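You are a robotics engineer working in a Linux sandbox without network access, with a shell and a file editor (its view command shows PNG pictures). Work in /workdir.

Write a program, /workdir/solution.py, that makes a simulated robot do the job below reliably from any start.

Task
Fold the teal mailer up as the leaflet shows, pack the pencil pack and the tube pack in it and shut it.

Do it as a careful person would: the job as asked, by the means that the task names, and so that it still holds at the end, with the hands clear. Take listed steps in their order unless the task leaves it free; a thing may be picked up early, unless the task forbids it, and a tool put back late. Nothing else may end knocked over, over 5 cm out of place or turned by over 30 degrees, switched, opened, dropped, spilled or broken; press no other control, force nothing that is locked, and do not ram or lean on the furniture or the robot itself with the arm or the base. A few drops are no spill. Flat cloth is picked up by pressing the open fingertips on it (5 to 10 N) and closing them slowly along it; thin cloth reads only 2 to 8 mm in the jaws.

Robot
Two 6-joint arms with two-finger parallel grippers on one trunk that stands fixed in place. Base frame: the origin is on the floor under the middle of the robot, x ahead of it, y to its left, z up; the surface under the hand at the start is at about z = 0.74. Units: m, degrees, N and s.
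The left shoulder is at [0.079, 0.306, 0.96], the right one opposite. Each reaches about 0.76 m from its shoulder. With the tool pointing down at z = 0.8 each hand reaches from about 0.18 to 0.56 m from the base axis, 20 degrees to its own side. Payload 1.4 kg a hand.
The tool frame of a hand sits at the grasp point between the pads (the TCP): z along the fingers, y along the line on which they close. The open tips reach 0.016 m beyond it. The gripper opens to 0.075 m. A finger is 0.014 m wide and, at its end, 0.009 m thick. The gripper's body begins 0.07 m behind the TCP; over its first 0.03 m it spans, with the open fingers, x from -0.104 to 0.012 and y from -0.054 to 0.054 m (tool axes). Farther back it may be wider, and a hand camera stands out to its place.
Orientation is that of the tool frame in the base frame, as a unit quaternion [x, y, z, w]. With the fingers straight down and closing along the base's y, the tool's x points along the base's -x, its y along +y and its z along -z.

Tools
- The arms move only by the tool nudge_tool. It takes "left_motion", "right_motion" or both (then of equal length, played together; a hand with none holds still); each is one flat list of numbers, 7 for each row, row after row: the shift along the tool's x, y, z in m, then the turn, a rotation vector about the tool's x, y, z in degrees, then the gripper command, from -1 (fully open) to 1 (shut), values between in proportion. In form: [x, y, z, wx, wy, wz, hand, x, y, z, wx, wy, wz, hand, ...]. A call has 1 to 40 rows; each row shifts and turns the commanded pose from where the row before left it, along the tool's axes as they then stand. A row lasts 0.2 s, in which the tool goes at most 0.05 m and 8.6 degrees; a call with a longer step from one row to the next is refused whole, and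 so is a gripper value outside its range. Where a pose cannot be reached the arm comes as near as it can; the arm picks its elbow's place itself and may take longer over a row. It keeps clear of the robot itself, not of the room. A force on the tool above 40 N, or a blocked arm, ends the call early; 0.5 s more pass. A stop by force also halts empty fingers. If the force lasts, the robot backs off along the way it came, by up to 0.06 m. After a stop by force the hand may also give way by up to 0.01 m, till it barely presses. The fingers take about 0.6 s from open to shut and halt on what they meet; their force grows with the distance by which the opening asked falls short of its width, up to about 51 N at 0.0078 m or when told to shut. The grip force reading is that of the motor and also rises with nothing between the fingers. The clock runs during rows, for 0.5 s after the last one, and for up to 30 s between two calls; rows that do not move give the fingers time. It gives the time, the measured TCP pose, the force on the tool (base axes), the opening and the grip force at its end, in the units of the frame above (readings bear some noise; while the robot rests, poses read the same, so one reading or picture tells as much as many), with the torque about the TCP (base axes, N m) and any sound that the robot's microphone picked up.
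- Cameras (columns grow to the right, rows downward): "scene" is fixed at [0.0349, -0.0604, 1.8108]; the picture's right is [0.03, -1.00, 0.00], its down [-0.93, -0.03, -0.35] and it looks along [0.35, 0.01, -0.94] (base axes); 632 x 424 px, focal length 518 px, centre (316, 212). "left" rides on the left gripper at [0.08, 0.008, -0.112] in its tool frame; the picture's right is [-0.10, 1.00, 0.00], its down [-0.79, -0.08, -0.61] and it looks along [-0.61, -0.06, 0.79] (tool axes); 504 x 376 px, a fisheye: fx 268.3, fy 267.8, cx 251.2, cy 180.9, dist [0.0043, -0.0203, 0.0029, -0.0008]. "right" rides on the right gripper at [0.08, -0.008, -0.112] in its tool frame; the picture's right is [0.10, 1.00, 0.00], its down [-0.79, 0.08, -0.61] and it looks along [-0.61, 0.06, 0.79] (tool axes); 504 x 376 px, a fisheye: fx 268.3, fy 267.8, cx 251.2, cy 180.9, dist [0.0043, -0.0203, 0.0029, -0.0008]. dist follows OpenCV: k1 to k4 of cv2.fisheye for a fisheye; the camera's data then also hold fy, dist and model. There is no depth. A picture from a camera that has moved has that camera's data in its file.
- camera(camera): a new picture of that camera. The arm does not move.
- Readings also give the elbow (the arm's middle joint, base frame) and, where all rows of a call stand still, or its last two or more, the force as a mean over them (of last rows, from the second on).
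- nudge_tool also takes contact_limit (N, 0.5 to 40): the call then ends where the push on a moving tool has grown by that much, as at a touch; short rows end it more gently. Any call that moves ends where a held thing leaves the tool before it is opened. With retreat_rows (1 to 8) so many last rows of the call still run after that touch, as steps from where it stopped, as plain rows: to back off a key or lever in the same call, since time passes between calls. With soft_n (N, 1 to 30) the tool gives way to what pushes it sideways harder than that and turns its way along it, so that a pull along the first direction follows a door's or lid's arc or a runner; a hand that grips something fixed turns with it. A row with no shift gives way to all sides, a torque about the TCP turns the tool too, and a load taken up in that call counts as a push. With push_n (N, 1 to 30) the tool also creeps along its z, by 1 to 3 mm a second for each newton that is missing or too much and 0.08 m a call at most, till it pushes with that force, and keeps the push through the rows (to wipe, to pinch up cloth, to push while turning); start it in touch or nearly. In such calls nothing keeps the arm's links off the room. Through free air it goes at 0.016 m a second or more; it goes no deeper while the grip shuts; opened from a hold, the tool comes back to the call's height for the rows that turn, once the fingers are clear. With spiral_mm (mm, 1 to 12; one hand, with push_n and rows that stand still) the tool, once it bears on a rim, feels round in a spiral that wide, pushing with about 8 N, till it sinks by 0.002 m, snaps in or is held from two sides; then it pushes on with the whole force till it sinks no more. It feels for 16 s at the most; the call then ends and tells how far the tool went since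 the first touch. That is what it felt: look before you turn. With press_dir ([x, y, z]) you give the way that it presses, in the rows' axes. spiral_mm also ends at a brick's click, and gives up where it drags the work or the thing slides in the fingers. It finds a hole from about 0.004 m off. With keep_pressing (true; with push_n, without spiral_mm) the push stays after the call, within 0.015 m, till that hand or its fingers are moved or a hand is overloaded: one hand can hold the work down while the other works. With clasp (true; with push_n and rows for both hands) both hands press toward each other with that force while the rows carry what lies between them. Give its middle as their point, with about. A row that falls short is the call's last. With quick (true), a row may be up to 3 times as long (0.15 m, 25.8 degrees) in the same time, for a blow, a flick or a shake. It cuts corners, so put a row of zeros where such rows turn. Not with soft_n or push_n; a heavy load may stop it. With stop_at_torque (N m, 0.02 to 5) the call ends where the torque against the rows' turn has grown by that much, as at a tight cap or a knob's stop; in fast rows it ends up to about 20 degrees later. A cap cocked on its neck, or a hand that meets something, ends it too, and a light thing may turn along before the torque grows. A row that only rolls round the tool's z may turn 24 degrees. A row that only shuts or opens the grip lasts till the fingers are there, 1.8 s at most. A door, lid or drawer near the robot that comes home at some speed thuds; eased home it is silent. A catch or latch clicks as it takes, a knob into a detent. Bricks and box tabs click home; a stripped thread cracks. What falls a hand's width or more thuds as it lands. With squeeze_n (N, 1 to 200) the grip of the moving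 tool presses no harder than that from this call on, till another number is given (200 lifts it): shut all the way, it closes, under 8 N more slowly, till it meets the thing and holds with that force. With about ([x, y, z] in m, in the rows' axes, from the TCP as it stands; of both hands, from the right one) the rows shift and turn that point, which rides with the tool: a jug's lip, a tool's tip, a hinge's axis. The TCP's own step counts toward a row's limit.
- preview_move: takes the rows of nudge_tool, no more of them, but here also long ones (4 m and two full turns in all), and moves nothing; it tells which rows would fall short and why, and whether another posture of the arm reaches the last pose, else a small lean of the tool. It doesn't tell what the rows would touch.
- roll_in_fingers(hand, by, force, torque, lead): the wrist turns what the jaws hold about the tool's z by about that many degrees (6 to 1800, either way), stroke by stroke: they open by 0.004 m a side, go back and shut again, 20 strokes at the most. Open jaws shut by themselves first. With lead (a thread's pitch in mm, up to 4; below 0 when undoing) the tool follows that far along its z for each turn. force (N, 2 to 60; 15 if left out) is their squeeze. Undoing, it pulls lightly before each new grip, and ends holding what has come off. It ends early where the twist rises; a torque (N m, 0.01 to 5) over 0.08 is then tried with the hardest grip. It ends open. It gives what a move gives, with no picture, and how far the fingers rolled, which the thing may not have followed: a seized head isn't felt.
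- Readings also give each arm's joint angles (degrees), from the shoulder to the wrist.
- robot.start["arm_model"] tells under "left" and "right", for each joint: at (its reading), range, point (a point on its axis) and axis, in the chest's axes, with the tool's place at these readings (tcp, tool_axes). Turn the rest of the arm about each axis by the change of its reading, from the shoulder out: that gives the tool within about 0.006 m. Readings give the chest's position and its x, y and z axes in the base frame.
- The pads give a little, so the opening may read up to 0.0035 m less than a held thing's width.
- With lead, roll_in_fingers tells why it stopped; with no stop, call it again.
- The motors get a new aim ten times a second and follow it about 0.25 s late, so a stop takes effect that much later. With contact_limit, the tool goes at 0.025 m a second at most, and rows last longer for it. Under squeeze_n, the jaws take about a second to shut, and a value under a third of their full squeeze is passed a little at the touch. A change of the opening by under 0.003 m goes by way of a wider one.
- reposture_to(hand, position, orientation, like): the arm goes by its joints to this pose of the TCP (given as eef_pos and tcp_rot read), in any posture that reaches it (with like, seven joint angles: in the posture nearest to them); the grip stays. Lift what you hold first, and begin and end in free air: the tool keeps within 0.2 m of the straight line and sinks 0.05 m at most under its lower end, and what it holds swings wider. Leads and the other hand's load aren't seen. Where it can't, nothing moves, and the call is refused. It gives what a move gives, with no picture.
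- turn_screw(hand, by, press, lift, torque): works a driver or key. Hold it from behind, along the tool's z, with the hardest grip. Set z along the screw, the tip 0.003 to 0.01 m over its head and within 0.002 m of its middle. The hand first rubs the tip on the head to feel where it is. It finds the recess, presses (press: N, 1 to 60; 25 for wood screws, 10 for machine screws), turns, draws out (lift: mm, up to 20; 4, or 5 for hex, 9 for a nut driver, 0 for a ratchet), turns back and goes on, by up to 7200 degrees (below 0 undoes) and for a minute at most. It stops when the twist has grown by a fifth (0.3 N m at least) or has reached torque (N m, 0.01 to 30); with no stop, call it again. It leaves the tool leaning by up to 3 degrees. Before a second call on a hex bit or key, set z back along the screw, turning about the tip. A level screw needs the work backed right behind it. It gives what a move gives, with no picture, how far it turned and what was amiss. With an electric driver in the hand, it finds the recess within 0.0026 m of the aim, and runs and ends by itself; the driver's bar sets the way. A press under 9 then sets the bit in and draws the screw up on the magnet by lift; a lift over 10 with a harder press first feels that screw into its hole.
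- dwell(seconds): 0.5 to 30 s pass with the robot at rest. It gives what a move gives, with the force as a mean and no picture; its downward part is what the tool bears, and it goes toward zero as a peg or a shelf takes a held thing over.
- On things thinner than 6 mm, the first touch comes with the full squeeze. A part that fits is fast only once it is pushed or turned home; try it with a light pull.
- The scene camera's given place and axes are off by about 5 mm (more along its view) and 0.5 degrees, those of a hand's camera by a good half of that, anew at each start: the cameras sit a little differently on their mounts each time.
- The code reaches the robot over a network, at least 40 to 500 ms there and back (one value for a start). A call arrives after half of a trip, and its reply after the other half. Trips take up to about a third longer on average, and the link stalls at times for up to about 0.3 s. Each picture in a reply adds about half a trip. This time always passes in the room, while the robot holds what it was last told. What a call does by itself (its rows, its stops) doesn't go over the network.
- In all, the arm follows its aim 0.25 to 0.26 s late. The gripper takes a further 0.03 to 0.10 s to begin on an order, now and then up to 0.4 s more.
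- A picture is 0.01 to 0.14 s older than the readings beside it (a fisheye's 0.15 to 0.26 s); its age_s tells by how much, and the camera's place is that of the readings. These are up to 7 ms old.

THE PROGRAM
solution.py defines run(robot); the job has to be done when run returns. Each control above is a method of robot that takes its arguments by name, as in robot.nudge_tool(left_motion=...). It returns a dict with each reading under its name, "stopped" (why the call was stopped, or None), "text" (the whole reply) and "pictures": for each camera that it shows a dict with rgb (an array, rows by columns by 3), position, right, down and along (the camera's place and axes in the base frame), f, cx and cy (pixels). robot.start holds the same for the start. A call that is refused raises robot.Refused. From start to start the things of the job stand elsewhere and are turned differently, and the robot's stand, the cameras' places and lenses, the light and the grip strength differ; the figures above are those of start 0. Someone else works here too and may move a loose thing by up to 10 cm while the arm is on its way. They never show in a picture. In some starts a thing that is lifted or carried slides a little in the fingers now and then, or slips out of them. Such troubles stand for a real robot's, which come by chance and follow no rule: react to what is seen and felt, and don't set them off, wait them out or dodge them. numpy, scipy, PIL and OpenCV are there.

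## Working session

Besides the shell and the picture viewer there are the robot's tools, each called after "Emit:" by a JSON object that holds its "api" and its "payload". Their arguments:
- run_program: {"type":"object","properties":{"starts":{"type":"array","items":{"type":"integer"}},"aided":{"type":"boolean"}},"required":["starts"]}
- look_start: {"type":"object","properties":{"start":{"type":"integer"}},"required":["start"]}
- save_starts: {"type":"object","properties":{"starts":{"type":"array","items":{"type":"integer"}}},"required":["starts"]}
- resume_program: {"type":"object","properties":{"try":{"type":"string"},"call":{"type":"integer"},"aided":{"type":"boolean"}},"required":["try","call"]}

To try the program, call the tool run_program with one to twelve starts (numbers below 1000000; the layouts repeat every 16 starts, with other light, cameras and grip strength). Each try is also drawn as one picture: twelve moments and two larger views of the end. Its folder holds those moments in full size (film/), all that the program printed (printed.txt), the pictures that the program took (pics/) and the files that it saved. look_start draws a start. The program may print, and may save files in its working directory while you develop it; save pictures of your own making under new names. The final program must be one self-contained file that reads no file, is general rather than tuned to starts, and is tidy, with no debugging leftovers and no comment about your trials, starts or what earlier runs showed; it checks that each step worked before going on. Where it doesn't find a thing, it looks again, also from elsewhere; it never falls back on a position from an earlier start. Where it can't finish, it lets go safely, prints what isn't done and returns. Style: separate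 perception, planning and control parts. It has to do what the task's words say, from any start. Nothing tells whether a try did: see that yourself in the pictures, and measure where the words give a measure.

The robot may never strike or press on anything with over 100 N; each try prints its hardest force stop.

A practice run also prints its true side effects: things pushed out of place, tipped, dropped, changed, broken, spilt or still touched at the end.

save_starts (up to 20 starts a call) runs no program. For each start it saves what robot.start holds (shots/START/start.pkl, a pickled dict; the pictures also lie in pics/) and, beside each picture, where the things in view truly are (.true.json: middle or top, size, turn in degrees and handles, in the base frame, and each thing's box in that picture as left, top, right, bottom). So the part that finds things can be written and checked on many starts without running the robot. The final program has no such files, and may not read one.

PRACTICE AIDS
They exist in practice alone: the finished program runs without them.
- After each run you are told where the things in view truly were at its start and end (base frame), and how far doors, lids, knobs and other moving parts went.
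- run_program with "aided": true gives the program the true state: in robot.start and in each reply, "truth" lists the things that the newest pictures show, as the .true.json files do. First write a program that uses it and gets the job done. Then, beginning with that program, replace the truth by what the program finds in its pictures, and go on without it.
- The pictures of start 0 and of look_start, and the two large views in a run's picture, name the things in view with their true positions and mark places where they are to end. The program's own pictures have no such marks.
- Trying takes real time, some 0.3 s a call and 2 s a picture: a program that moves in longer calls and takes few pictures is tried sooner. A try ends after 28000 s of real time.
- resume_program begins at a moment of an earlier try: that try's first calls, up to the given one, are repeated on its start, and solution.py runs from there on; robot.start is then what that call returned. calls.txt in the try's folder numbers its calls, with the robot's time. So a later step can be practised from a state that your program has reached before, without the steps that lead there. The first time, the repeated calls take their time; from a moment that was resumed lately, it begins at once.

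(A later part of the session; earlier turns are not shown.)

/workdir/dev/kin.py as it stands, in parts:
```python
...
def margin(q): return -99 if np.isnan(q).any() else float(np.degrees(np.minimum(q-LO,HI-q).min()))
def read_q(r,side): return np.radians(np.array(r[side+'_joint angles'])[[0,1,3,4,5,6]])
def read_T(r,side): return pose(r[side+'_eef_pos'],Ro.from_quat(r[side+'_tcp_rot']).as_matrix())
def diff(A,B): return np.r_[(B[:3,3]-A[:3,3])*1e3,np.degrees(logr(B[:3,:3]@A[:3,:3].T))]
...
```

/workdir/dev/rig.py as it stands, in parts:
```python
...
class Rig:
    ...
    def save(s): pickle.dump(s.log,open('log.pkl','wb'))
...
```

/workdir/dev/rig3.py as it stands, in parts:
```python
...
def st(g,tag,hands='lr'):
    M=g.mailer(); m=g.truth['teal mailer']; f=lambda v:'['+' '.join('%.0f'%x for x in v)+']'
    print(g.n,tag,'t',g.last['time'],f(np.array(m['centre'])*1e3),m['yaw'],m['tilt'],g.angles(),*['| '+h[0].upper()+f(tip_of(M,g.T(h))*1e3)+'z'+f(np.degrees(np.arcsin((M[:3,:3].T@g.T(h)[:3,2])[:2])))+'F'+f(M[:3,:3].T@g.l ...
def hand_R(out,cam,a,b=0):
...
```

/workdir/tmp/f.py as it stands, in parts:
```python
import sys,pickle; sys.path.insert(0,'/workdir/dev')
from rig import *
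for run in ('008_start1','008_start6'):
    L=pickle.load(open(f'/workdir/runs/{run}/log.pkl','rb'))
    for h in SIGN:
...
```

Emit:
{"api": "run_program", "payload": {"starts": [3], "aided": true}}

```text
start 3: the program ran to its end; ended at 68 s after 277 calls; force stops 0; side effects: none; picture: runs/029_start3/film.png
truly, at the start (base frame, m): teal mailer middle [0.352, -0.003, 0.741], turned -92.0 degrees; pencil pack middle [0.392, 0.351, 0.748], turned 69.0 degrees; teal mailer inside top [0.356, -0.003, 0.743], turned -92.0 degrees; tube pack middle [0.495, -0.21, 0.748], turned 126.0 degrees; teal mailer left inner wall middle [0.357, 0.178, 0.741], turned to -0.0 degrees (shut 90.0, open 0.0); teal mailer left wall top middle [0.357, 0.147, 0.741], turned to -0.0 degrees (shut 90.0, open 0.0); teal mailer left outer wall middle [0.356, 0.114, 0.741], turned to -0.0 degrees (shut 90.0, open 0.0); teal mailer left back ear middle [0.434, 0.102, 0.741], turned to 0.0 degrees (shut 90.0, open 0.0); teal mailer left front ear middle [0.276, 0.106, 0.741], turned to -0.0 degrees (shut 90.0, open 0.0); teal mailer left lid wing middle [0.515, 0.09, 0.741], turned to 0.0 degrees (shut 90.0, open 0.0); teal mailer back wall middle [0.433, -0.006, 0.741], turned to -0.0 degrees (shut 90.0, open 0.0); teal mailer front wall middle [0.272, -0.001, 0.741], turned to 0.0 degrees (shut 90.0, open 0.0); teal mailer lid middle [0.511, -0.008, 0.741], turned to -0.0 degrees (shut 90.0, open 0.0); teal mailer right inner wall middle [0.347, -0.184, 0.741], turned to -0.0 degrees (shut 90.0, open 0.0); teal mailer tuck flap middle [0.587, -0.01, 0.741], turned to -0.0 degrees (shut 90.0, open 0.0); teal mailer right back ear middle [0.428, -0.113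, 0.741], turned to 0.0 degrees (shut 90.0, open 0.0)
truly, at the end (base frame, m): teal mailer middle [0.352, -0.003, 0.741], turned -92.0 degrees; pencil pack middle [0.392, 0.351, 0.748], turned 69.0 degrees; teal mailer inside top [0.356, -0.003, 0.743], turned -92.0 degrees; tube pack middle [0.495, -0.21, 0.748], turned 126.0 degrees; teal mailer back wall middle [0.433, -0.006, 0.741], turned to -0.0 degrees (shut 90.0, open 0.0); teal mailer left outer wall middle [0.356, 0.114, 0.741], turned to -0.0 degrees (shut 90.0, open 0.0); teal mailer left back ear middle [0.434, 0.102, 0.741], turned to 0.0 degrees (shut 90.0, open 0.0); teal mailer front wall middle [0.272, -0.001, 0.741], turned to 0.0 degrees (shut 90.0, open 0.0); teal mailer right inner wall middle [0.347, -0.184, 0.741], turned to -0.0 degrees (shut 90.0, open 0.0); teal mailer left wall top middle [0.357, 0.147, 0.741], turned to -0.0 degrees (shut 90.0, open 0.0); teal mailer left front ear middle [0.276, 0.106, 0.741], turned to -0.0 degrees (shut 90.0, open 0.0); teal mailer right wall top middle [0.348, -0.153, 0.741], turned to -0.0 degrees (shut 90.0, open 0.0); teal mailer lid middle [0.511, -0.008, 0.741], turned to -0.0 degrees (shut 90.0, open 0.0); teal mailer right back ear middle [0.428, -0.113, 0.741], turned to 0.0 degrees (shut 90.0, open 0.0); teal mailer right outer wall middle [0.349, -0.121, 0.741], turned to -0.0 degrees (shut 90.0, open 0.0); teal mailer left lid wing middle [0.515, 0.09, 0.741], turned to 0.0 degrees (shut 90.0, open 0.0)
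truly, parts that move: teal mailer left inner wall turns from 90 (shut) to 0 (open) degrees: -0 at the start, -0 to -0 on the way, -0 at the end; teal mailer left wall top turns from 90 (shut) to 0 (open) degrees: -0 at the start, -0 to -0 on the way, -0 at the end; teal mailer left outer wall turns from 90 (shut) to 0 (open) degrees: -0 at the start, -0 to -0 on the way, -0 at the end; teal mailer left back ear turns from 90 (shut) to 0 (open) degrees: 0 at the start, 0 to 0 on the way, 0 at the end; teal mailer left front ear turns from 90 (shut) to 0 (open) degrees: -0 at the start, -0 to -0 on the way, -0 at the end; teal mailer left lid wing turns from 90 (shut) to 0 (open) degrees: 0 at the start, 0 to 0 on the way, 0 at the end; teal mailer back wall turns from 90 (shut) to 0 (open) degrees: -0 at the start, -0 to -0 on the way, -0 at the end; teal mailer front wall turns from 90 (shut) to 0 (open) degrees: 0 at the start, 0 to 0 on the way, 0 at the end
47    61    70    69
   right 15 -80 0     99   118   134   136   127
   right 0 90 0  128?2 106?2    94   131   159
left 20 0 [-1.  0.  0.] 46.22215282757768
   right -15 0 0    122   119   128   115   106
   right 0 0 0     70    72    80    68    52
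   right 0 0 0.04     68    72    76    62    62
   right 15 0 0     18    26    33    20    12
   right 15 0 0.04     22    25    29    29    30
   right 30 0 0     ok    ok    -9    ok    ok
   right 30 0 0.04     ok    ok   -10     0    -1
   right 15 -80 0     48    61    72    76    61
   right 0 90 0  128?2 106?2  84?2    81    86
left 35 0 [-1.  0.  0.] 57.64585103677521
   right -15 0 0     89    86    84    74  91?2
   right 0 0 0     29    28    38    28  19?2
   right 0 0 0.04     29    24    29    16  43?2
   right 15 0 0     ok    ok   -10    ok    ok
   right 15 0 0.04     ok    ok    ok   -14   -14
   right 30 0 0     ok    ok    ok    ok    ok
   right 30 0 0.04     ok    ok    ok    ok    ok
   right 15 -80 0     16    24    26    32    23
   right 0 90 0  128?2 106?2  84?2  64?2    50
left 50 0 [-1.  0.  0.] 43.48974080484287
   right -15 0 0     47    44    47  38?2  91?2
   right 0 0 0     -3   -10    -3    ok  19?2
   right 0 0 0.04     ok    ok    ok -13?2  43?2
   right 15 0 0     ok    ok    ok    ok    ok
   right 15 0 0.04     ok    ok    ok    ok    ok
   right 30 0 0     ok    ok    ok    ok    ok
   right 30 0 0.04     ok    ok    ok    ok    ok
   right 15 -80 0     ok   -12    ok   -13    -7
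   right 0 90 0  128?2 106?2  84?2  64?2  43?2
left 20 80 [-0.2  0.9 -0.3] 46.65362893257511
   right -15 0 0    169   172   159   157   116
   right 0 0 0    118   126   111   108    76
   right 0 0 0.04    119   123   107   107    83
   right 15 0 0     71    78    64    62    39
   right 15 0 0.04     72    75    71    71    52
   right 30 0 0     27    34    24    21    10
   right 30 0 0.04     29    35    37    37    16
   right 15 -80 0     93   118   122   106   101
   right 0 90 0  128?2 106?2   109   102    66
left 35 80 [-0.2  0.8 -0.6] 60.04194906953755
   right -15 0 0    143   129   113   103  91?2
   right 0 0 0     87    77    67    51  22?2
   right 0 0 0.04     68    76    62    54  43?2
   right 15 0 0     38    29    19     3   -14
   right 15 0 0.04     22    27    19    19     3
   right 30 0 0      0   -13    ok    ok    ok
   right 30 0 0.04     ok   -13   -16   -16    ok
   right 15 -80 0     69    69    76    61    41
   right 0 90 0  128?2 106?2  84?2  66?2    58
```

```bash
cd /workdir; cat runs/029_start3/printed.txt | head -70
```

```text
left 0 0 [-1.  0.  0.] 23.32549463276509
   right -15 0 0    165   183   188   178   175
   right 0 0 0    115   136   141   126   123
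   right 0 0 0.04    126   135   139   131   131
   right 15 0 0     68    89    94    81    81
   right 15 0 0.04     77    87    91   100    97
   right 30 0 0     19    47    53    44    45
   right 30 0 0.04     32    47    61    70    69
   right 15 -80 0     99   118   134   136   127
   right 0 90 0  128?2 106?2    94   131   159
left 20 0 [-1.  0.  0.] 46.22215282757768
   right -15 0 0    122   119   128   115   106
   right 0 0 0     70    72    80    68    52
   right 0 0 0.04     68    72    76    62    62
   right 15 0 0     18    26    33    20    12
   right 15 0 0.04     22    25    29    29    30
   right 30 0 0     ok    ok    -9    ok    ok
   right 30 0 0.04     ok    ok   -10     0    -1
   right 15 -80 0     48    61    72    76    61
   right 0 90 0  128?2 106?2  84?2    81    86
left 35 0 [-1.  0.  0.] 57.64585103677521
   right -15 0 0     89    86    84    74  91?2
   right 0 0 0     29    28    38    28  19?2
   right 0 0 0.04     29    24    29    16  43?2
   right 15 0 0     ok    ok   -10    ok    ok
   right 15 0 0.04     ok    ok    ok   -14   -14
   right 30 0 0     ok    ok    ok    ok    ok
   right 30 0 0.04     ok    ok    ok    ok    ok
   right 15 -80 0     16    24    26    32    23
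   right 0 90 0  128?2 106?2  84?2  64?2    50
left 50 0 [-1.  0.  0.] 43.48974080484287
   right -15 0 0     47    44    47  38?2  91?2
   right 0 0 0     -3   -10    -3    ok  19?2
   right 0 0 0.04     ok    ok    ok -13?2  43?2
   right 15 0 0     ok    ok    ok    ok    ok
   right 15 0 0.04     ok    ok    ok    ok    ok
   right 30 0 0     ok    ok    ok    ok    ok
   right 30 0 0.04     ok    ok    ok    ok    ok
   right 15 -80 0     ok   -12    ok   -13    -7
   right 0 90 0  128?2 106?2  84?2  64?2  43?2
left 20 80 [-0.2  0.9 -0.3] 46.65362893257511
   right -15 0 0    169   172   159   157   116
   right 0 0 0    118   126   111   108    76
   right 0 0 0.04    119   123   107   107    83
   right 15 0 0     71    78    64    62    39
   right 15 0 0.04     72    75    71    71    52
   right 30 0 0     27    34    24    21    10
   right 30 0 0.04     29    35    37    37    16
   right 15 -80 0     93   118   122   106   101
   right 0 90 0  128?2 106?2   109   102    66
left 35 80 [-0.2  0.8 -0.6] 60.04194906953755
   right -15 0 0    143   129   113   103  91?2
   right 0 0 0     87    77    67    51  22?2
   right 0 0 0.04     68    76    62    54  43?2
   right 15 0 0     38    29    19     3   -14
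   right 15 0 0.04     22    27    19    19     3
   right 30 0 0      0   -13    ok    ok    ok
   right 30 0 0.04     ok   -13   -16   -16    ok
   right 15 -80 0     69    69    76    61    41
   right 0 90 0  128?2 106?2  84?2  66?2    58
```

```bash
cd /workdir
mkdir -p src; cat > src/a_geometry.py <<'E'
"""Fold the teal mailer, pack the two packs in it and shut it."""
import cv2
import numpy as np
from scipy.ndimage import map_coordinates
from scipy.optimize import least_squares
from scipy.spatial.transform import Rotation

# ======================================================================================
# Geometry
# ======================================================================================

HANDS = ("left", "right")
SIDE = {"left": 1.0, "right": -1.0}
OTHER = {"left": "right", "right": "left"}
EX, EY, UP = np.eye(3)
MM = 1e-3
TABLE = 0.74
TIP = 0.016


def sind(a):
    return np.sin(np.radians(a))


def cosd(a):
    return np.cos(np.radians(a))


def wrap(a, period=360.0):
    return (a + period / 2) % period - period / 2


def unit(v):
    v = np.asarray(v, float)
    return v / (np.linalg.norm(v, axis=-1, keepdims=True) + 1e-12)


def exp_rot(v):
    t = float(np.sqrt(v[0] ** 2 + v[1] ** 2 + v[2] ** 2)) + 1e-12
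    k = np.array([[0, -v[2], v[1]], [v[2], 0, -v[0]], [-v[1], v[0], 0]]) / t
    return np.eye(3) + np.sin(t) * k + (1 - np.cos(t)) * k @ k


def log_rot(R):
    return Rotation.from_matrix(R).as_rotvec()


def turn(axis, degrees):
    return exp_rot(unit(axis) * np.radians(degrees))


def pose(p=(0, 0, 0), R=np.eye(3)):
    T = np.eye(4)
    T[:3, :3], T[:3, 3] = R, p
    return T


def inverse(T):
    return pose(-T[:3, :3].T @ T[:3, 3], T[:3, :3].T)


def apply(T, points):
    return np.asarray(points, float) @ T[:3, :3].T + T[:3, 3]


def shifted(T, d):
    return pose(T[:3, 3] + d, T[:3, :3])


def nudged(T, twist):
    """T shifted by twist[:3] and turned about its own origin by twist[3:], in outer axes."""
    return pose(T[:3, 3] + twist[:3], exp_rot(twist[3:]) @ T[:3, :3])


def frame(z, x):
    z = unit(z)
    x = unit(x - z * np.dot(x, z))
    return np.column_stack([x, np.cross(z, x), z])


def table_pose(x, y, yaw):
    return pose([x, y, TABLE], turn(UP, yaw))


def yaw_of(T):
    return float(np.degrees(np.arctan2(T[1, 0], T[0, 0])))


def between(A, B, t):
    R = A[:3, :3] @ exp_rot(t * log_rot(A[:3, :3].T @ B[:3, :3]))
    return pose(A[:3, 3] * (1 - t) + B[:3, 3] * t, R)


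def steps(A, B, shift, degrees):
    angle = np.degrees(np.linalg.norm(log_rot(A[:3, :3].T @ B[:3, :3])))
    return max(1, int(np.ceil(max(np.linalg.norm(A[:3, 3] - B[:3, 3]) / shift, angle / degrees) - 1e-9)))


class Kinematics:
    """One arm's joint chain, all joints at zero, and its closed-form inverse."""

    LOW = np.radians([-148, -88, 2, -88, 2, -118])
    HIGH = np.radians([173, 118, 175, 88, 178, 118])

    def __init__(self, hand):
        s = self.side = SIDE[hand]
        y = 0.3 * s
        self.shoulder = np.array([0.06, y, 0.96])
        self.points = np.array([[0.06, y, 0.92], [0.08, y, 0.96], [0.08, y, 1.224],
                                [0.02, y, 1.469], [0.02, y, 1.543], [0.02, y, 1.543]])
        self.axes = np.array([[0, 0, -s], [0, 1, 0], [0, 1, 0], [0, 1, 0], [-s, 0, 0], [0, 1, 0]], float)
        self.tool = pose([0.064, y - s * 0.1663, 1.543], [[1, 0, 0], [0, 0, -s], [0, s, 0]])

    def chain(self, q):
        """The tool pose, and a point on each joint's axis with that axis."""
        T, points, axes = np.eye(4), [], []
        for p, a, angle in zip(self.points, self.axes, q):
            points.append(apply(T, p))
            axes.append(T[:3, :3] @ a)
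            R = exp_rot(a * angle)
            T = T @ pose(p - R @ p, R)
        return T @ self.tool, np.array(points), np.array(axes)

    def forward(self, q):
        return self.chain(q)[0]

    def jacobian(self, q):
        T, points, axes = self.chain(q)
        return np.vstack([np.cross(axes, T[:3, 3] - points).T, axes.T])

    def solve(self, T):
        """Joint angles for a tool pose, or None beyond the arm's length."""
        s, R = self.side, T[:3, :3]
        wrist = T[:3, 3] - 0.1663 * R[:, 2] - 0.044 * R[:, 0] - self.shoulder
        azimuth = np.arctan2(wrist[1], wrist[0])
        z = exp_rot([0, 0, -azimuth]) @ R[:, 2]
        pitch = np.arctan2(z[0], z[2]) % (2 * np.pi)
        r = np.hypot(wrist[0], wrist[1]) - 0.02 - 0.074 * np.sin(pitch)
        h = wrist[2] - 0.074 * np.cos(pitch)
        upper, fore, crank = 0.264, np.hypot(0.06, 0.245), np.arctan2(0.06, 0.245)
        c = (r * r + h * h - upper ** 2 - fore ** 2) / (2 * upper * fore)
        if abs(c) > 1:
            return None
        elbow = np.arccos(c)
        lift = np.arctan2(r, h) - np.arctan2(fore * np.sin(elbow), upper + fore * np.cos(elbow))
        q = np.array([-s * azimuth, lift, elbow + crank, pitch - lift - elbow - crank,
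                      np.arccos(np.clip(-s * z[1], -1, 1)), 0.0])
        unrolled, _, axes = self.chain(q)
        x = unrolled[:3, 0]
        q[5] = np.arctan2(np.cross(x, R[:, 0]) @ axes[5], x @ R[:, 0])
        return q

    def margin(self, T):
        """Degrees left to the nearest joint limit or to a stretched elbow."""
        q = self.solve(T)
        if q is None:
            return -90.0
        return float(np.degrees(min(np.minimum(q - self.LOW, self.HIGH - q).min(), q[2] - 0.4)))


KINEMATICS = {hand: Kinematics(hand) for hand in HANDS}


# ======================================================================================
# The mailer: u runs along its length, v toward the lid, w up
# ======================================================================================

CARD = 3 * MM
HALF_LENGTH, HALF_WIDTH, WALL = 88 * MM, 51.5 * MM, 58 * MM


class Panel:
    """A convex piece of the blank. Its outline (mm) begins and ends on its crease."""

    def __init__(self, name, parent, outward, outline, creases=()):
        self.name, self.parent = name, parent
        self.outline = np.column_stack([np.array(outline) * MM, np.zeros(len(outline))])
        self.hinge = (self.outline[0] + self.outline[-1]) / 2
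        self.axis = np.cross([*outward, 0.0], UP)
        self.middle = self.outline.mean(0)
        self.along = unit(np.roll(self.outline, -1, 0) - self.outline)
        self.normals = np.cross(self.along, UP)
        self.normals *= np.sign(((self.outline - self.middle) * self.normals).sum(1))[:, None]
        self.creases = {len(outline) - 1, *creases}

    def contains(self, points, margin=0.0):
        return (points @ self.normals.T - (self.outline * self.normals).sum(1) < margin).all(-1)


def _panels():
    def symmetric(half):
        return half + [(-u, v) for u, v in reversed(half)]

    corner = [(49 + 22 * cosd(a), 238 + 22 * sind(a)) for a in (0, 30, 60, 90)]
    panels = [
        Panel("floor", None, (1, 0), symmetric([(88, -51.5), (88, 51.5)]), (0, 1, 2)),
        Panel("front", "floor", (0, -1), symmetric([(85, -51.5), (85, -109.5)]), (0, 2)),
        Panel("back", "floor", (0, 1), symmetric([(85, 51.5), (85, 109.5)]), (0, 1, 2)),
        Panel("lid", "back", (0, 1), symmetric([(77, 109.5), (77, 209)]), (0, 1, 2)),
        Panel("tuck", "lid", (0, 1), symmetric([(71, 209)] + corner)),
    ]
    ear = [(85, 55), (130, 55), (130, 92), (108, 107), (85, 107)]
    wing = [(77, 114), (85, 116), (95, 121), (105, 129), (115, 140), (125, 154), (125, 186), (77, 203)]
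    for s, tag in ((1, "+"), (-1, "-")):
        def add(name, parent, outline, creases=()):
            panels.append(Panel(name + tag, parent, (s, 0), [(s * u, v) for u, v in outline], creases))

        add("front ear", "front", [(u, -v) for u, v in ear])
        add("back ear", "back", ear)
        add("wing", "lid", wing)
        add("outer", "floor", [(88, -53), (146.3, -53), (146.3, 53), (88, 53)], (1,))
        add("top", "outer" + tag, [(146.3, -49.5), (153, -49.5), (153, 49.5), (146.3, 49.5)], (1,))
        add("inner", "top" + tag, [(153, -49.5), (209.5, -47), (209.5, 47), (153, 49.5)])
    return panels


PANELS = _panels()
INDEX = {panel.name: k for k, panel in enumerate(PANELS)}
PARENT = [INDEX.get(panel.parent, -1) for panel in PANELS]


def panel_poses(M, angles):
    """For each panel, the motion from the flat blank's mid-plane to its place; angles in radians."""
    poses = [M @ pose([0, 0, CARD / 2])]
    for panel, parent, angle in zip(PANELS[1:], PARENT[1:], angles):
        R = exp_rot(panel.axis * angle)
        poses.append(poses[parent] @ pose(panel.hinge - R @ panel.hinge, R))
    return np.array(poses)


def carried_by():
    """Which panels (rows) each crease (columns) carries."""
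    table = np.zeros((len(PANELS), len(PANELS)), bool)
    for k in range(1, len(PANELS)):
        table[k] = table[PARENT[k]]
        table[k, k] = True
    return table[:, 1:]


CARRIED = carried_by()
E
python3 - <<'E'
import sys,pickle; sys.path.insert(0,'/workdir/src')
from a_geometry import *
from PIL import Image
ims=[]
for i in range(16):
    d=pickle.load(open(f'/workdir/shots/{i}/start.pkl','rb'))
    ims.append(cv2.resize(d['pictures']['scene']['rgb'],(400,268),interpolation=cv2.INTER_AREA))
    print(i,d['chest position'],d['pictures']['scene']['rgb'].shape,round(d['pictures']['scene']['f']),np.round(d['pictures']['scene']['position'],2))
Image.fromarray(np.vstack([np.hstack(ims[i:i+4]) for i in range(0,16,4)])).save('/workdir/tmp/a.png')
print({k:(v if k!='rgb' else 0) for k,v in d['pictures']['left'].items()})
E
```

```text
0 [-0.0001, 0.0001, 0.96] (424, 632, 3) 518 [ 0.03 -0.06  1.81]
1 [0.0001, 0.0001, 0.96] (424, 632, 3) 554 [ 0.21 -0.17  1.77]
2 [0.0001, 0.0001, 0.9598] (424, 632, 3) 582 [ 0.04 -0.17  2.13]
3 [0.0001, 0.0002, 0.9599] (424, 632, 3) 501 [ 0.22 -0.04  1.83]
4 [0.0001, 0.0001, 0.96] (424, 632, 3) 545 [ 0.22 -0.19  1.79]
5 [0.0, -0.0001, 0.96] (424, 632, 3) 370 [ 0.31 -0.06  1.86]
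6 [0.0001, 0.0001, 0.9599] (424, 632, 3) 582 [ 0.08 -0.41  2.15]
7 [0.0001, 0.0, 0.96] (424, 632, 3) 534 [ 0.17 -0.08  1.73]
8 [0.0002, -0.0001, 0.96] (424, 632, 3) 559 [ 0.02 -0.21  1.8 ]
9 [0.0001, -0.0002, 0.9598] (424, 632, 3) 279 [0.03 0.01 1.49]
10 [0.0001, 0.0, 0.9601] (424, 632, 3) 535 [0.24 0.02 1.86]
11 [0.0, -0.0001, 0.9599] (424, 632, 3) 464 [ 0.18 -0.    1.86]
12 [-0.0002, -0.0, 0.9602] (424, 632, 3) 573 [ 0.19 -0.32  1.79]
13 [-0.0001, 0.0001, 0.96] (424, 632, 3) 532 [ 0.2  -0.07  1.87]
14 [0.0001, -0.0, 0.96] (424, 632, 3) 534 [ 0.28 -0.01  1.83]
15 [-0.0003, -0.0, 0.9599] (424, 632, 3) 530 [0.02 0.24 2.06]
{'position': array([0.2284, 0.1346, 1.1032]), 'right': array([ 0.1017,  0.9947, -0.0132]), 'down': array([ 0.7841, -0.072 ,  0.6164]), 'along': array([ 0.6122, -0.0731, -0.7874]), 'f': 268.3, 'cx': 251.2, 'cy': 180.9, 'fy': 267.8, 'dist': array([ 0.0043, -0.0203,  0.0029, -0.0008]), 'model': 'fisheye', 'age_s': 0.239, 'rgb': 0}
```

View /workdir/tmp/a.png

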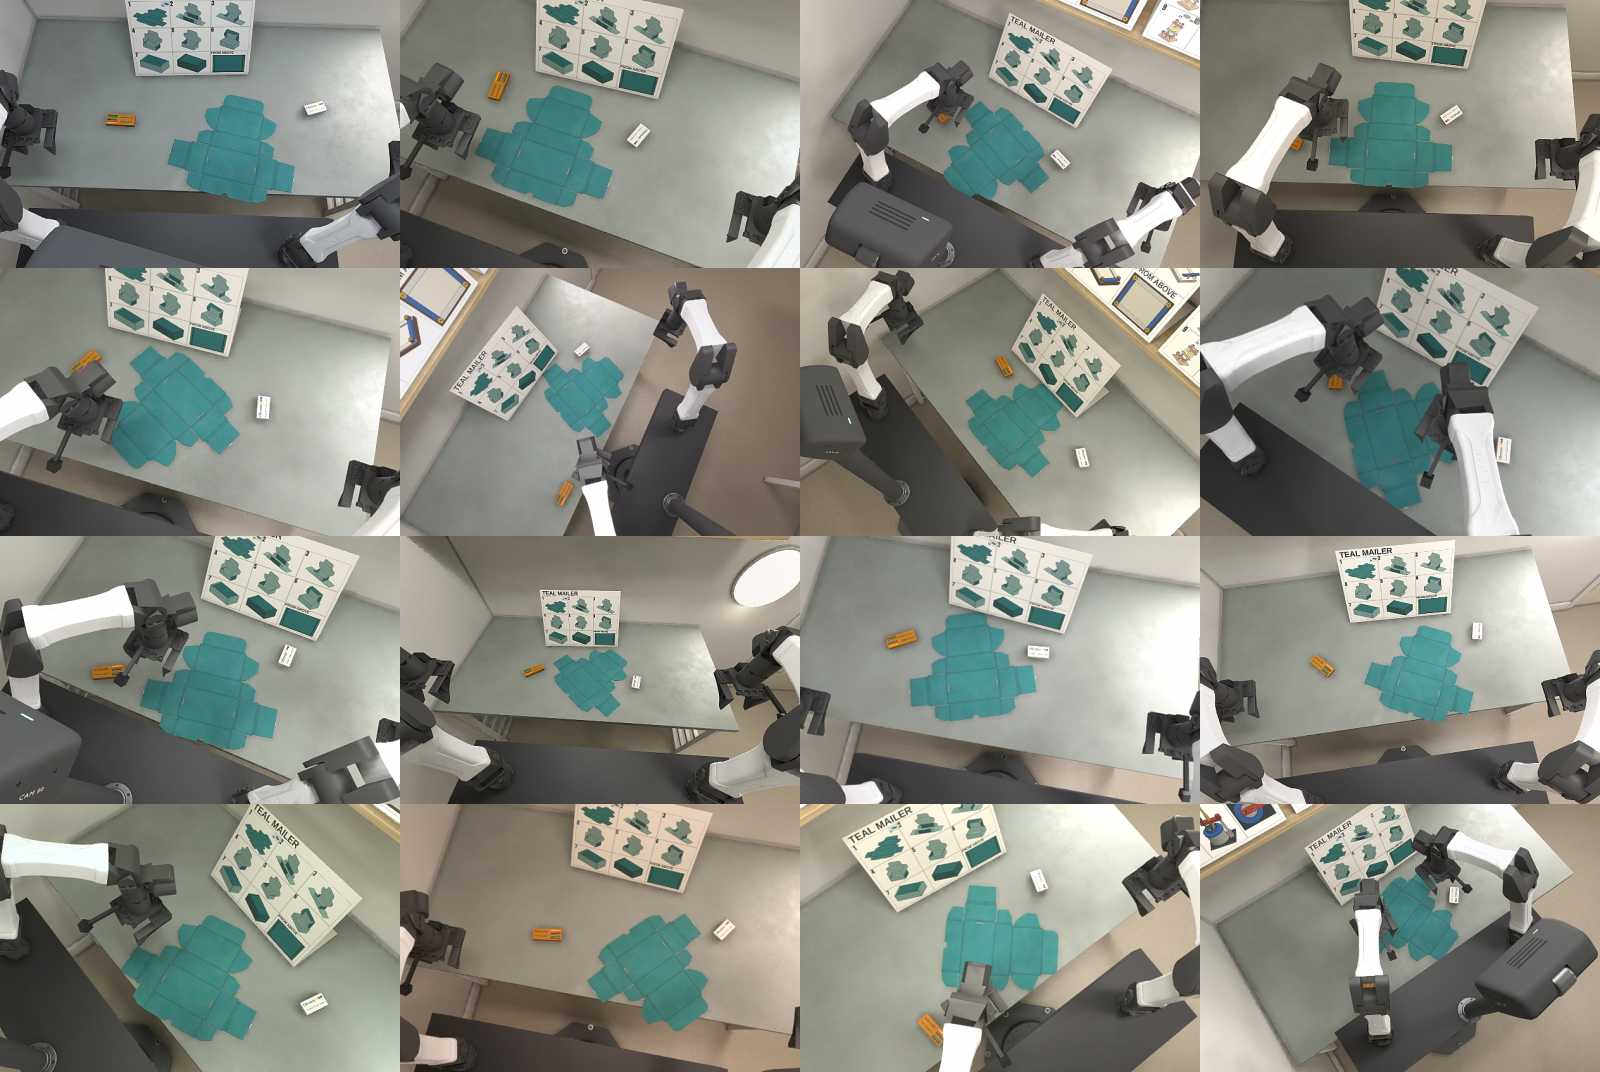

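```bash
cd /workdir; cat > src/b_perception.py <<'E'
from a_geometry import *
# ======================================================================================
# Perception
# ======================================================================================


class Picture:
    """A picture with its camera model and the colour channels that the fits use."""

    def __init__(self, data):
        self.rgb = np.asarray(data["rgb"])
        left, _, right = np.linalg.svd(np.column_stack([data["right"], data["down"], data["along"]]))
        self.given = pose(data["position"], left @ right)
        self.focal = np.array([data["f"], data.get("fy", data["f"])], float)
        self.centre = np.array([data["cx"], data["cy"]], float)
        self.dist = np.array(data["dist"]) if data.get("model") == "fisheye" else None
        colour = cv2.GaussianBlur(self.rgb.astype(np.float32), (0, 0), 0.6)
        self.grey = colour.mean(2)
        self.shade = np.log(self.grey + 12)
        cyan = (colour[..., 1] + colour[..., 2]) / 2
        self.chroma = cyan - colour[..., 0]
        self.teal = self.chroma / (cyan + 12)

    def _stretch(self, t):
        k, t2 = self.dist, t * t
        return 1 + t2 * (k[0] + t2 * (k[1] + t2 * (k[2] + t2 * k[3])))

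    def project(self, T, points):
        X = (np.asarray(points, float) - T[:3, 3]) @ T[:3, :3]
        if self.dist is None:
            return X[..., :2] / np.maximum(X[..., 2:], 1e-3) * self.focal + self.centre
        r = np.linalg.norm(X[..., :2], axis=-1, keepdims=True) + 1e-12
        t = np.minimum(np.arctan2(r, X[..., 2:]), 1.7)
        return X[..., :2] / r * t * self._stretch(t) * self.focal + self.centre

    def rays(self, T, pixels):
        m = (np.asarray(pixels, float) - self.centre) / self.focal
        if self.dist is None:
            return unit(np.concatenate([m, np.ones(m.shape[:-1] + (1,))], -1)) @ T[:3, :3].T
        t = d = np.linalg.norm(m, axis=-1, keepdims=True) + 1e-12
        for _ in range(8):
            t = d / self._stretch(t)
        return np.concatenate([m / d * np.sin(t), np.cos(t)], -1) @ T[:3, :3].T

    def on_level(self, T, pixels, height):
        rays = self.rays(T, pixels)
        return T[:3, 3] + rays * (height - T[2, 3]) / np.minimum(rays[..., 2:], -1e-3)

    @staticmethod
    def read(channel, pixels, outside=0.0):
        return map_coordinates(channel, [pixels[..., 1], pixels[..., 0]], order=1, cval=outside)


def nominal_mount(hand):
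    s = SIDE[hand]
    return pose([0.0803, s * 0.0078, -0.1116], frame([-0.6091, -s * 0.0598, 0.7908], np.array([-s * 0.0977, 0.9952, 0])))


def find_mount(picture, hand):
    """Where the camera sits on its gripper, from the outline of the open fingers."""
    outlines = (([[5, 3.33, 18.57], [5, 8.37, -9.78], [5, 27.06, -55]], (8, 8), 1),
                ([[-2.85, 0, 18.57], [-40.74, 2.28, -20], [-60.83, 4.41, -40]], (8, 4), -1),
                ([[4, 0, 18.57], [4, 3.33, 18.57]], (2,), 1))
    points, tangents = [], []
    for s in (1, -1):
        for corners, counts, sense in outlines:
            corners = np.array(corners, float)
            for a, b, count in zip(corners[:-1], corners[1:], counts):
                for t in np.arange(1, count + 1) / (count + 1):
                    points.append((a + (b - a) * t + [0, 37.5, 0]) * [MM, s * MM, MM])
                    tangents.append(unit((b - a) * sense * s * [1, s, 1]))
    points, tangents = np.array(points), np.array(tangents)
    scale = np.array([3 * MM] * 3 + [np.radians(0.25)] * 3)
    nominal, x = nominal_mount(hand), np.zeros(6)
    for reach in (14, 10, 6, 3, 3):
        T = nudged(nominal, x * scale)
        pixels = picture.project(T, points)
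        normals = unit((picture.project(T, points + tangents * MM) - pixels)[:, ::-1] * [1, -1])
        t = np.arange(-reach - 1, reach + 1.01, 0.25)
        profile = picture.read(picture.grey, pixels[:, None] + t[:, None] * normals[:, None])
        rise = profile[:, 8:] - profile[:, :-8]
        best, top = rise.argmax(1), rise.max(1)
        good = (top > 25) & (best > 0) & (best < rise.shape[1] - 1)
        weight = np.maximum(rise - 0.6 * top[:, None], 0) * (abs(np.arange(rise.shape[1]) - best[:, None]) < 8)
        found = pixels + normals * ((weight @ t[4:-4]) / (weight.sum(1) + 1e-9))[:, None]

        def misfit(y):
            gaps = ((picture.project(nudged(nominal, y * scale), points) - found) * normals).sum(1)
            return np.concatenate([gaps * good / 0.3, y])

        x = least_squares(misfit, x, loss="soft_l1", f_scale=2).x
    return nudged(nominal, x * scale)


def gripper_solids(opening):
    """Convex pieces of a gripper in its tool frame, each as its corner points."""
    finger = np.array([[6, 0, 19], [6, 4, 19], [-5, 0, 19], [-5, 4, 19], [6, 28, -57], [6, 0, -57],
                       [-42, 0, -20], [-42, 10, -20], [-100, 0, -52], [-100, 22, -57]]) * MM
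    body = np.array([[x, y, z] for x in (-104, 14) for y in (-56, 56) for z in (-56, -100)]) * MM
    return [(finger + [0, opening / 2, 0]) * [1, s, 1] for s in (1, -1)] + [body]


def robot_mask(picture, camera, arms, own=None):
    """True where the picture is clear of the robot. arms: hand -> (joint angles, tool pose, opening)."""
    hidden = np.zeros(picture.grey.shape, np.uint8)
    for hand, (q, tool, opening) in arms.items():
        drawn = np.zeros_like(hidden)
        for solid in gripper_solids(opening):
            corners = apply(tool, solid)
            filled = np.concatenate([corners, ((corners[:, None] + corners) / 2).reshape(-1, 3)])
            filled = filled[(filled - camera[:3, 3]) @ camera[:3, 2] > -0.01]
            if len(filled) > 2:
                cv2.fillConvexPoly(drawn, cv2.convexHull(np.round(picture.project(camera, filled)).astype(np.int32)), 1)
        joints = KINEMATICS[hand].chain(q)[1]
        rods = [(joints[5], apply(tool, [-0.044, 0, -0.1]), 0.045), (joints[3], joints[5], 0.05)]
        if hand != own:
            rods += [(joints[1], joints[2], 0.05), (joints[2], joints[3], 0.05),
                     (apply(tool, [0, 0, -0.11]), apply(tool, [0.085, 0, -0.118]), 0.025)]
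        for a, b, radius in rods:
            for p in np.linspace(a, b, 10):
                away = p - camera[:3, 3]
                if away @ camera[:3, 2] > 0.02:
                    size = picture.focal[0] * np.arcsin(min(radius / np.linalg.norm(away), 1.0))
                    cv2.circle(drawn, tuple(int(c) for c in picture.project(camera, p)), int(size), 1, -1)
        grow = 7 if hand == own or own is None else 21
        hidden |= cv2.dilate(drawn, np.ones((grow, grow), np.uint8))
    if picture.dist is not None:
        rows, columns = np.indices(hidden.shape)
        hidden[np.hypot(columns - picture.centre[0], rows - picture.centre[1]) > 268] = 1
    hidden[:3], hidden[-3:], hidden[:, :3], hidden[:, -3:] = 1, 1, 1, 1
    return hidden == 0


def _outline_samples():
    rows = []
    for k, panel in enumerate(PANELS):
        for side, (a, b) in enumerate(zip(panel.outline, np.roll(panel.outline, -1, 0))):
            count = max(1, int(np.linalg.norm(b - a) / (4 * MM)))
            for t in (np.arange(count) + 0.5) / count:
                p = a + (b - a) * t
                beyond = p + panel.normals[side] * MM
                joined = [j for j, other in enumerate(PANELS) if side in panel.creases and j != k
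                          and (PARENT[j] == k or PARENT[k] == j) and other.contains(beyond)]
                if not (panel.name == "front" and abs(p[0]) < 12 * MM and p[1] < -0.1):
                    rows.append((k, p, panel.along[side], panel.normals[side], joined[0] if joined else -1))
    return [np.array(column) for column in zip(*rows)]


EDGE_PANEL, EDGE_POINT, EDGE_ALONG, EDGE_NORMAL, EDGE_JOINED = _outline_samples()


def cast(poses, eye, rays):
    """For rays from the eye, the distance to each panel's near face (infinite where it is missed)."""
    depth = np.full((len(rays), len(PANELS)), np.inf)
    for k, (panel, T) in enumerate(zip(PANELS, poses)):
        origin, local = (eye - T[:3, 3]) @ T[:3, :3], rays @ T[:3, :3]
        t = (np.sign(origin[2]) * CARD / 2 - origin[2]) / (local[:, 2] + 1e-12)
        hit = (t > 0) & panel.contains(origin + t[:, None] * local)
        depth[hit, k] = t[hit]
    return depth


class Outline:
    """The borders of the mailer's teal faces that a camera should see."""

    def __init__(self, picture, camera, poses, clear):
        eye = camera[:3, 3]
        facing = ((eye - poses[:, :3, 3]) * poses[:, :3, 2]).sum(1)
        R, sense = poses[EDGE_PANEL, :3, :3], np.sign(facing)[EDGE_PANEL]
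        points = np.einsum("nij,nj->ni", R, EDGE_POINT + np.outer(sense, UP) * CARD / 2) + poses[EDGE_PANEL, :3, 3]
        pixels = picture.project(camera, points)
        outward = picture.project(camera, points + np.einsum("nij,nj->ni", R, EDGE_NORMAL) * MM) - pixels
        along = picture.project(camera, points + np.einsum("nij,nj->ni", R, EDGE_ALONG) * MM) - pixels
        normals = unit(along[:, ::-1] * [1, -1])
        spread = (outward * normals).sum(1)
        normals *= np.sign(spread)[:, None]
        rows = np.arange(len(points))
        inside = cast(poses, eye, picture.rays(camera, pixels - 2 * normals))
        beyond = cast(poses, eye, picture.rays(camera, pixels + 3 * normals))
        own = inside[rows, EDGE_PANEL]
        open_air = np.isinf(beyond.min(1))
        crease = EDGE_JOINED >= 0
        covered = beyond.min(1) < np.linalg.norm(points - eye, axis=1) - 6 * MM
        keep = np.isfinite(own) & (own <= inside.min(1) + 1e-4) & ~covered & (abs(spread) > 0.05)
        keep &= open_air | ~crease & (beyond.min(1) > own + 8 * MM)
        free = clear.astype(np.float32)
        keep &= (picture.read(free, pixels - 2 * normals) > 0.99) & (picture.read(free, pixels + 2 * normals) > 0.99)
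        self.panel, self.points, self.pixels = EDGE_PANEL[keep], points[keep], pixels[keep]
        self.normals, self.open_air, self.crease = normals[keep], open_air[keep], crease[keep]
        self.weight = np.minimum(np.linalg.norm(along[keep], axis=1), 1.0) * np.where(self.crease, 0.4, 1.0)
        moved = picture.project(camera, self.points[:, None] + np.eye(3) * 1e-5) - self.pixels[:, None]
        self.gain = np.einsum("nij,nj->ni", moved, self.normals) / 1e-5

    def response(self, picture, clear, reach):
        """How much each place on each border's normal looks like the end of a teal face."""
        t = np.arange(-reach - 3, reach + 3.01, 0.5)
        line = self.pixels[:, None] + t[:, None] * self.normals[:, None]
        teal, chroma, shade = (picture.read(c, line) for c in (picture.teal, picture.chroma, picture.shade))
        free = picture.read(clear.astype(np.float32), line)[:, 6:-6] > 0.99
        inner, outer = teal[:, 2:-10], np.minimum(teal[:, 8:-4], teal[:, 11:-1])
        fall = (chroma[:, 4:-8] - chroma[:, 8:-4]) / (np.maximum(chroma[:, 2:-10], 0) + 8)
        ends = np.clip(fall, 0, 1) * np.clip((inner - outer) / 0.25, 0, 1)
        step = np.clip(abs(shade[:, 4:-8] - shade[:, 8:-4]) * 1.5, 0, 0.5) * ~self.open_air[:, None]
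        strength = np.maximum(ends, step) * np.clip((np.minimum(inner, teal[:, :-12]) - 0.15) / 0.1, 0, 1)
        return t[6:-6], strength * free


class Belief:
    """Gaussian belief about the mailer's place and creases, and the errors of arms and scene camera."""

    PLACE, ANGLES, SCENE, SIZE = slice(0, 6), slice(6, 22), slice(34, 40), 46
    JOINTS = {"left": slice(22, 28), "right": slice(28, 34)}
    LOCAL = slice(40, 46)
    LOCAL_SPREAD = np.array([2.5 * MM] * 3 + [np.radians(0.5)] * 3)

    def __init__(self):
        self.x = np.zeros(self.SIZE)
        spread = np.zeros(self.SIZE)
        spread[self.PLACE] = [0.02, 0.02, 0.3 * MM, 0.002, 0.002, 0.1]
        spread[self.ANGLES] = np.radians(0.3)
        spread[22:34] = np.radians([1, 1.5, 1.5, 2, 1.5, 1.5] * 2)
        spread[self.SCENE] = [5 * MM, 5 * MM, 10 * MM] + [np.radians(0.5)] * 3
        spread[self.LOCAL] = self.LOCAL_SPREAD
        self.P = np.diag(spread ** 2)

    def place(self, x=None):
        p = (self.x if x is None else x)[self.PLACE]
        return pose(p[:3] + [0, 0, TABLE], exp_rot([p[3], p[4], 0]) @ exp_rot([0, 0, p[5]]))

    def angle(self, name):
        return float(np.degrees(self.x[self.ANGLES][INDEX[name] - 1]))

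    def _loosen(self, k, value, spread):
        self.x[k] = value
        self.P[k, :], self.P[:, k] = 0, 0
        self.P[k, k] = spread ** 2

    def expect_angle(self, name, degrees, spread):
        self._loosen(self.ANGLES.start + INDEX[name] - 1, np.radians(degrees), np.radians(spread))

    def expect_place(self, M, shift, degrees):
        values = (M[0, 3], M[1, 3], 0, 0, 0, np.radians(yaw_of(M)))
        for k, spread in enumerate((shift, shift, 0.3 * MM, 0.004, 0.004, np.radians(degrees))):
            self._loosen(k, values[k], spread)

    def tool(self, hand, q, x=None):
        x = self.x if x is None else x
        return nudged(KINEMATICS[hand].forward(q + x[self.JOINTS[hand]]), x[self.LOCAL])


class Sighting:
    """One picture, explained by the belief's state."""

    def __init__(self, belief, picture, arms, hand=None, mount=None):
        self.belief, self.picture, self.hand, self.mount = belief, picture, hand, mount
        self.q = arms[hand][0] if hand else None
        for k, spread in zip(range(belief.LOCAL.start, belief.SIZE), belief.LOCAL_SPREAD):
            belief._loosen(k, 0.0, spread)
        seen = {h: (q + belief.x[belief.JOINTS[h]], belief.tool(h, q), opening) for h, (q, opening) in arms.items()}
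        self.clear = robot_mask(picture, self.camera(belief.x), seen, hand)

    def camera(self, x):
        if self.hand:
            return self.belief.tool(self.hand, self.q, x) @ self.mount
        return nudged(self.picture.given, x[Belief.SCENE])

    def outline(self, x):
        """The visible borders at state x, and how far each moves across itself per unit of the state."""
        b, camera = self.belief, self.camera(x)
        poses = panel_poses(b.place(x), x[b.ANGLES])
        o = Outline(self.picture, camera, poses, self.clear)

        def about(origin):
            return np.hstack([o.gain, np.cross(o.points - origin, o.gain)])

        J = np.zeros((len(o.points), b.SIZE))
        J[:, b.PLACE] = about(b.place(x)[:3, 3])
        for k, panel in enumerate(PANELS[1:], 1):
            moment = np.cross(o.points - apply(poses[k], panel.hinge), o.gain)
            J[:, b.ANGLES.start + k - 1] = moment @ (poses[k][:3, :3] @ panel.axis) * CARRIED[o.panel, k - 1]
        if self.hand:
            J[:, b.LOCAL] = -about(b.tool(self.hand, self.q, x)[:3, 3])
            J[:, b.JOINTS[self.hand]] = J[:, b.LOCAL] @ KINEMATICS[self.hand].jacobian(self.q + x[b.JOINTS[self.hand]])
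        else:
            J[:, b.SCENE] = -about(camera[:3, 3])
        return o, J

    def search(self, x, random, trials=150):
        """The best of many guesses, each built by trusting a few edges in turn."""
        o, J = self.outline(x)
        if len(J) < 10:
            return x
        P0 = self.belief.P
        reach = float(np.clip(np.ceil(2.5 * np.sqrt(((J @ P0) * J).sum(1).max())), 4, 70))
        t, strength = o.response(self.picture, self.clear, reach)
        peaks = strength * (strength >= np.roll(strength, 1, 1)) * (strength >= np.roll(strength, -1, 1)) * (strength > 0.2)
        wide = cv2.GaussianBlur(cv2.dilate(np.minimum(strength * 2, 1).astype(np.float32), np.ones((1, 3))), (9, 1), 2)
        rows, best, best_score = np.arange(len(J)), x, -np.inf
        information = np.linalg.inv(P0)
        for _ in range(trials):
            d, P = self.belief.x - x, P0.copy()
            for _ in range(14):
                variance = ((J @ P) * J).sum(1) + 1
                i = random.choice(len(J), p=np.minimum(variance, 30) / np.minimum(variance, 30).sum())
                odds = peaks[i] * np.exp(-0.5 * (t - J[i] @ d) ** 2 / variance[i])
                if random.random() * (odds.sum() + 0.03) < odds.sum():
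                    gain = P @ J[i] / variance[i]
                    d = d + gain * (random.choice(t, p=odds / odds.sum()) - J[i] @ d)
                    P -= np.outer(gain, gain) * variance[i]
            column = np.clip(np.round((J @ d - t[0]) * 2).astype(int), 0, len(t) - 1)
            off = x + d - self.belief.x
            score = wide[rows, column] @ o.weight - 0.5 * off @ information @ off
            if score > best_score:
                best, best_score = x + d, score
        return best

    def refine(self, x, widths=(4, 3, 2, 1.5, 1, 1)):
        """Pull the borders onto the nearest edges; gives the state, its covariance and each border's match."""
        information = np.linalg.inv(self.belief.P)
        for width in widths:
            o, J = self.outline(x)
            t, strength = o.response(self.picture, self.clear, 3 * width + 1)
            best = (strength * np.exp(-0.5 * (t / (1.5 * width)) ** 2)).argmax(1)
            top = strength[np.arange(len(J)), best]
            near = np.maximum(strength - 0.6 * top[:, None], 0) * (abs(t - t[best][:, None]) <= 1.5)
            gap = near @ t / (near.sum(1) + 1e-9)
            found = np.clip(top * 4 - 0.4, 0, 1)
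            d = np.zeros(len(x))
            for _ in range(3):
                match = found / (1 + ((gap - J @ d) / width) ** 2)
                w = match * o.weight / 1.5 ** 2
                A = information + J.T @ (J * w[:, None])
                d = np.linalg.solve(A, J.T @ (w * gap) + information @ (self.belief.x - x))
            x = x + d
        return x, np.linalg.inv(A), o, match

    def fit(self, random):
        x = self.refine(self.search(self.belief.x, random), (4, 3))[0]
        return self.refine(self.search(x, random, 60))
E
cat > dev/viz.py <<'E'
import sys; sys.path.insert(0,'/workdir/src')
from b_perception import *
from PIL import Image
np.set_printoptions(precision=4,suppress=True,linewidth=200)
def overlay(s,x,o=None,match=None,scale=2,text=''):
    if o is None: o,_=s.outline(x); match=np.ones(len(o.pixels))
    im=s.picture.rgb.copy(); edge=cv2.Canny(s.clear.astype(np.uint8)*255,50,100)>0; im[edge]=(90,90,255)
    im=cv2.resize(im,None,fx=scale,fy=scale,interpolation=cv2.INTER_CUBIC)
    for p,m,c in zip(o.pixels,match,o.crease):
        cv2.circle(im,tuple(int(round(a)) for a in (p+.5)*scale-.5),1,((255,255,0) if not c else (255,255,255)) if m>.4 else (255,0,0),-1)
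    cv2.putText(im,text,(4,14),0,.5,(255,255,0)); return im
def sheet(ims,cols,out):
    h=max(i.shape[0] for i in ims); w=max(i.shape[1] for i in ims); S=np.zeros((h*((len(ims)+cols-1)//cols),w*cols,3),np.uint8)
    for k,i in enumerate(ims): S[k//cols*h:k//cols*h+i.shape[0],k%cols*w:k%cols*w+i.shape[1]]=i
    Image.fromarray(S).save(out)
def read_q(r,h): return np.radians(np.array(r[h+'_joint angles'])[[0,1,3,4,5,6]])
def read_T(r,h): return pose(r[h+'_eef_pos'],Rotation.from_quat(r[h+'_tcp_rot']).as_matrix())
def arms_of(r): return {h:(KINEMATICS[h].solve(read_T(r,h)),r[h+'_gripper_width']) for h in HANDS}
NAMES={'front wall':'front','back wall':'back','lid':'lid','tuck flap':'tuck'}
for a,t in (('right','+'),('left','-')):
    NAMES.update({f'{a} front ear':'front ear'+t,f'{a} back ear':'back ear'+t,f'{a} lid wing':'wing'+t,f'{a} outer wall':'outer'+t,f'{a} wall top':'top'+t,f'{a} inner wall':'inner'+t})
E
cat > tmp/t1.py <<'E'
import sys,pickle,time; sys.path.insert(0,'/workdir/dev')
from viz import *
ims=[]
for run in ('026_start3','018_start6'):
    L=pickle.load(open(f'/workdir/runs/{run}/log.pkl','rb')); st=L[0]['reply']; mounts={h:find_mount(Picture(st['pictures'][h]),h) for h in HANDS}
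    b=Belief(); ang={}; rng=np.random.default_rng(0)
    for e in L:
        for t in e['reply'].get('truth',[]):
            n=t['name'].replace('teal mailer ','')
            if n in NAMES: ang[NAMES[n]]=t['now']
            if t['name']=='teal mailer': M=table_pose(*t['centre'][:2],t['yaw'])
        if e['kind'] in('cam','start'):
            c=e.get('cam','scene'); b.expect_place(M,.002,1)
            for k,v in ang.items(): b.expect_angle(k,v,1 if abs(v)<3 else 10)
            t0=time.time(); s=Sighting(b,Picture(e['reply']['pictures'][c]),arms_of(e['state']),*((c,mounts[c]) if c in HANDS else ()))
            x,P,o,m=s.fit(rng); b.x,b.P=x,P
            print(run,e['n'],c,round(time.time()-t0,2),len(m),(m>.4).mean().round(2),{k:(v,round(b.angle(k),1)) for k,v in ang.items() if abs(v)>3},x[40:43]*1e3)
            ims.append(overlay(s,x,o,m,1.25 if c in HANDS else 1))
sheet(ims,3,'/workdir/tmp/a.png')
E
python3 tmp/t1.py
```

```text
026_start3 0 scene 0.72 320 0.98 {} [0. 0. 0.]
026_start3 2 left 0.46 98 0.83 {} [ 1.1937 -0.4473  0.2877]
026_start3 8 left 0.55 154 0.9 {} [ 0.8839 -1.5274  0.8339]
026_start3 16 left 0.54 108 0.81 {} [ 1.797   1.6475 -0.7873]
026_start3 27 left 0.52 164 0.9 {'front': (17.8, 16.1)} [ 0.8994  1.3035 -1.4357]
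026_start3 29 left 0.63 170 0.92 {'front': (17.8, 16.9)} [ 1.1718  1.0663 -1.2882]
018_start6 0 scene 0.79 373 0.97 {} [0. 0. 0.]
018_start6 2 right 0.71 155 0.89 {} [-0.9691 -0.012  -0.0987]
018_start6 24 right 0.51 122 0.89 {'inner+': (85.1, 84.5)} [-0.897   0.6158 -0.2516]
```

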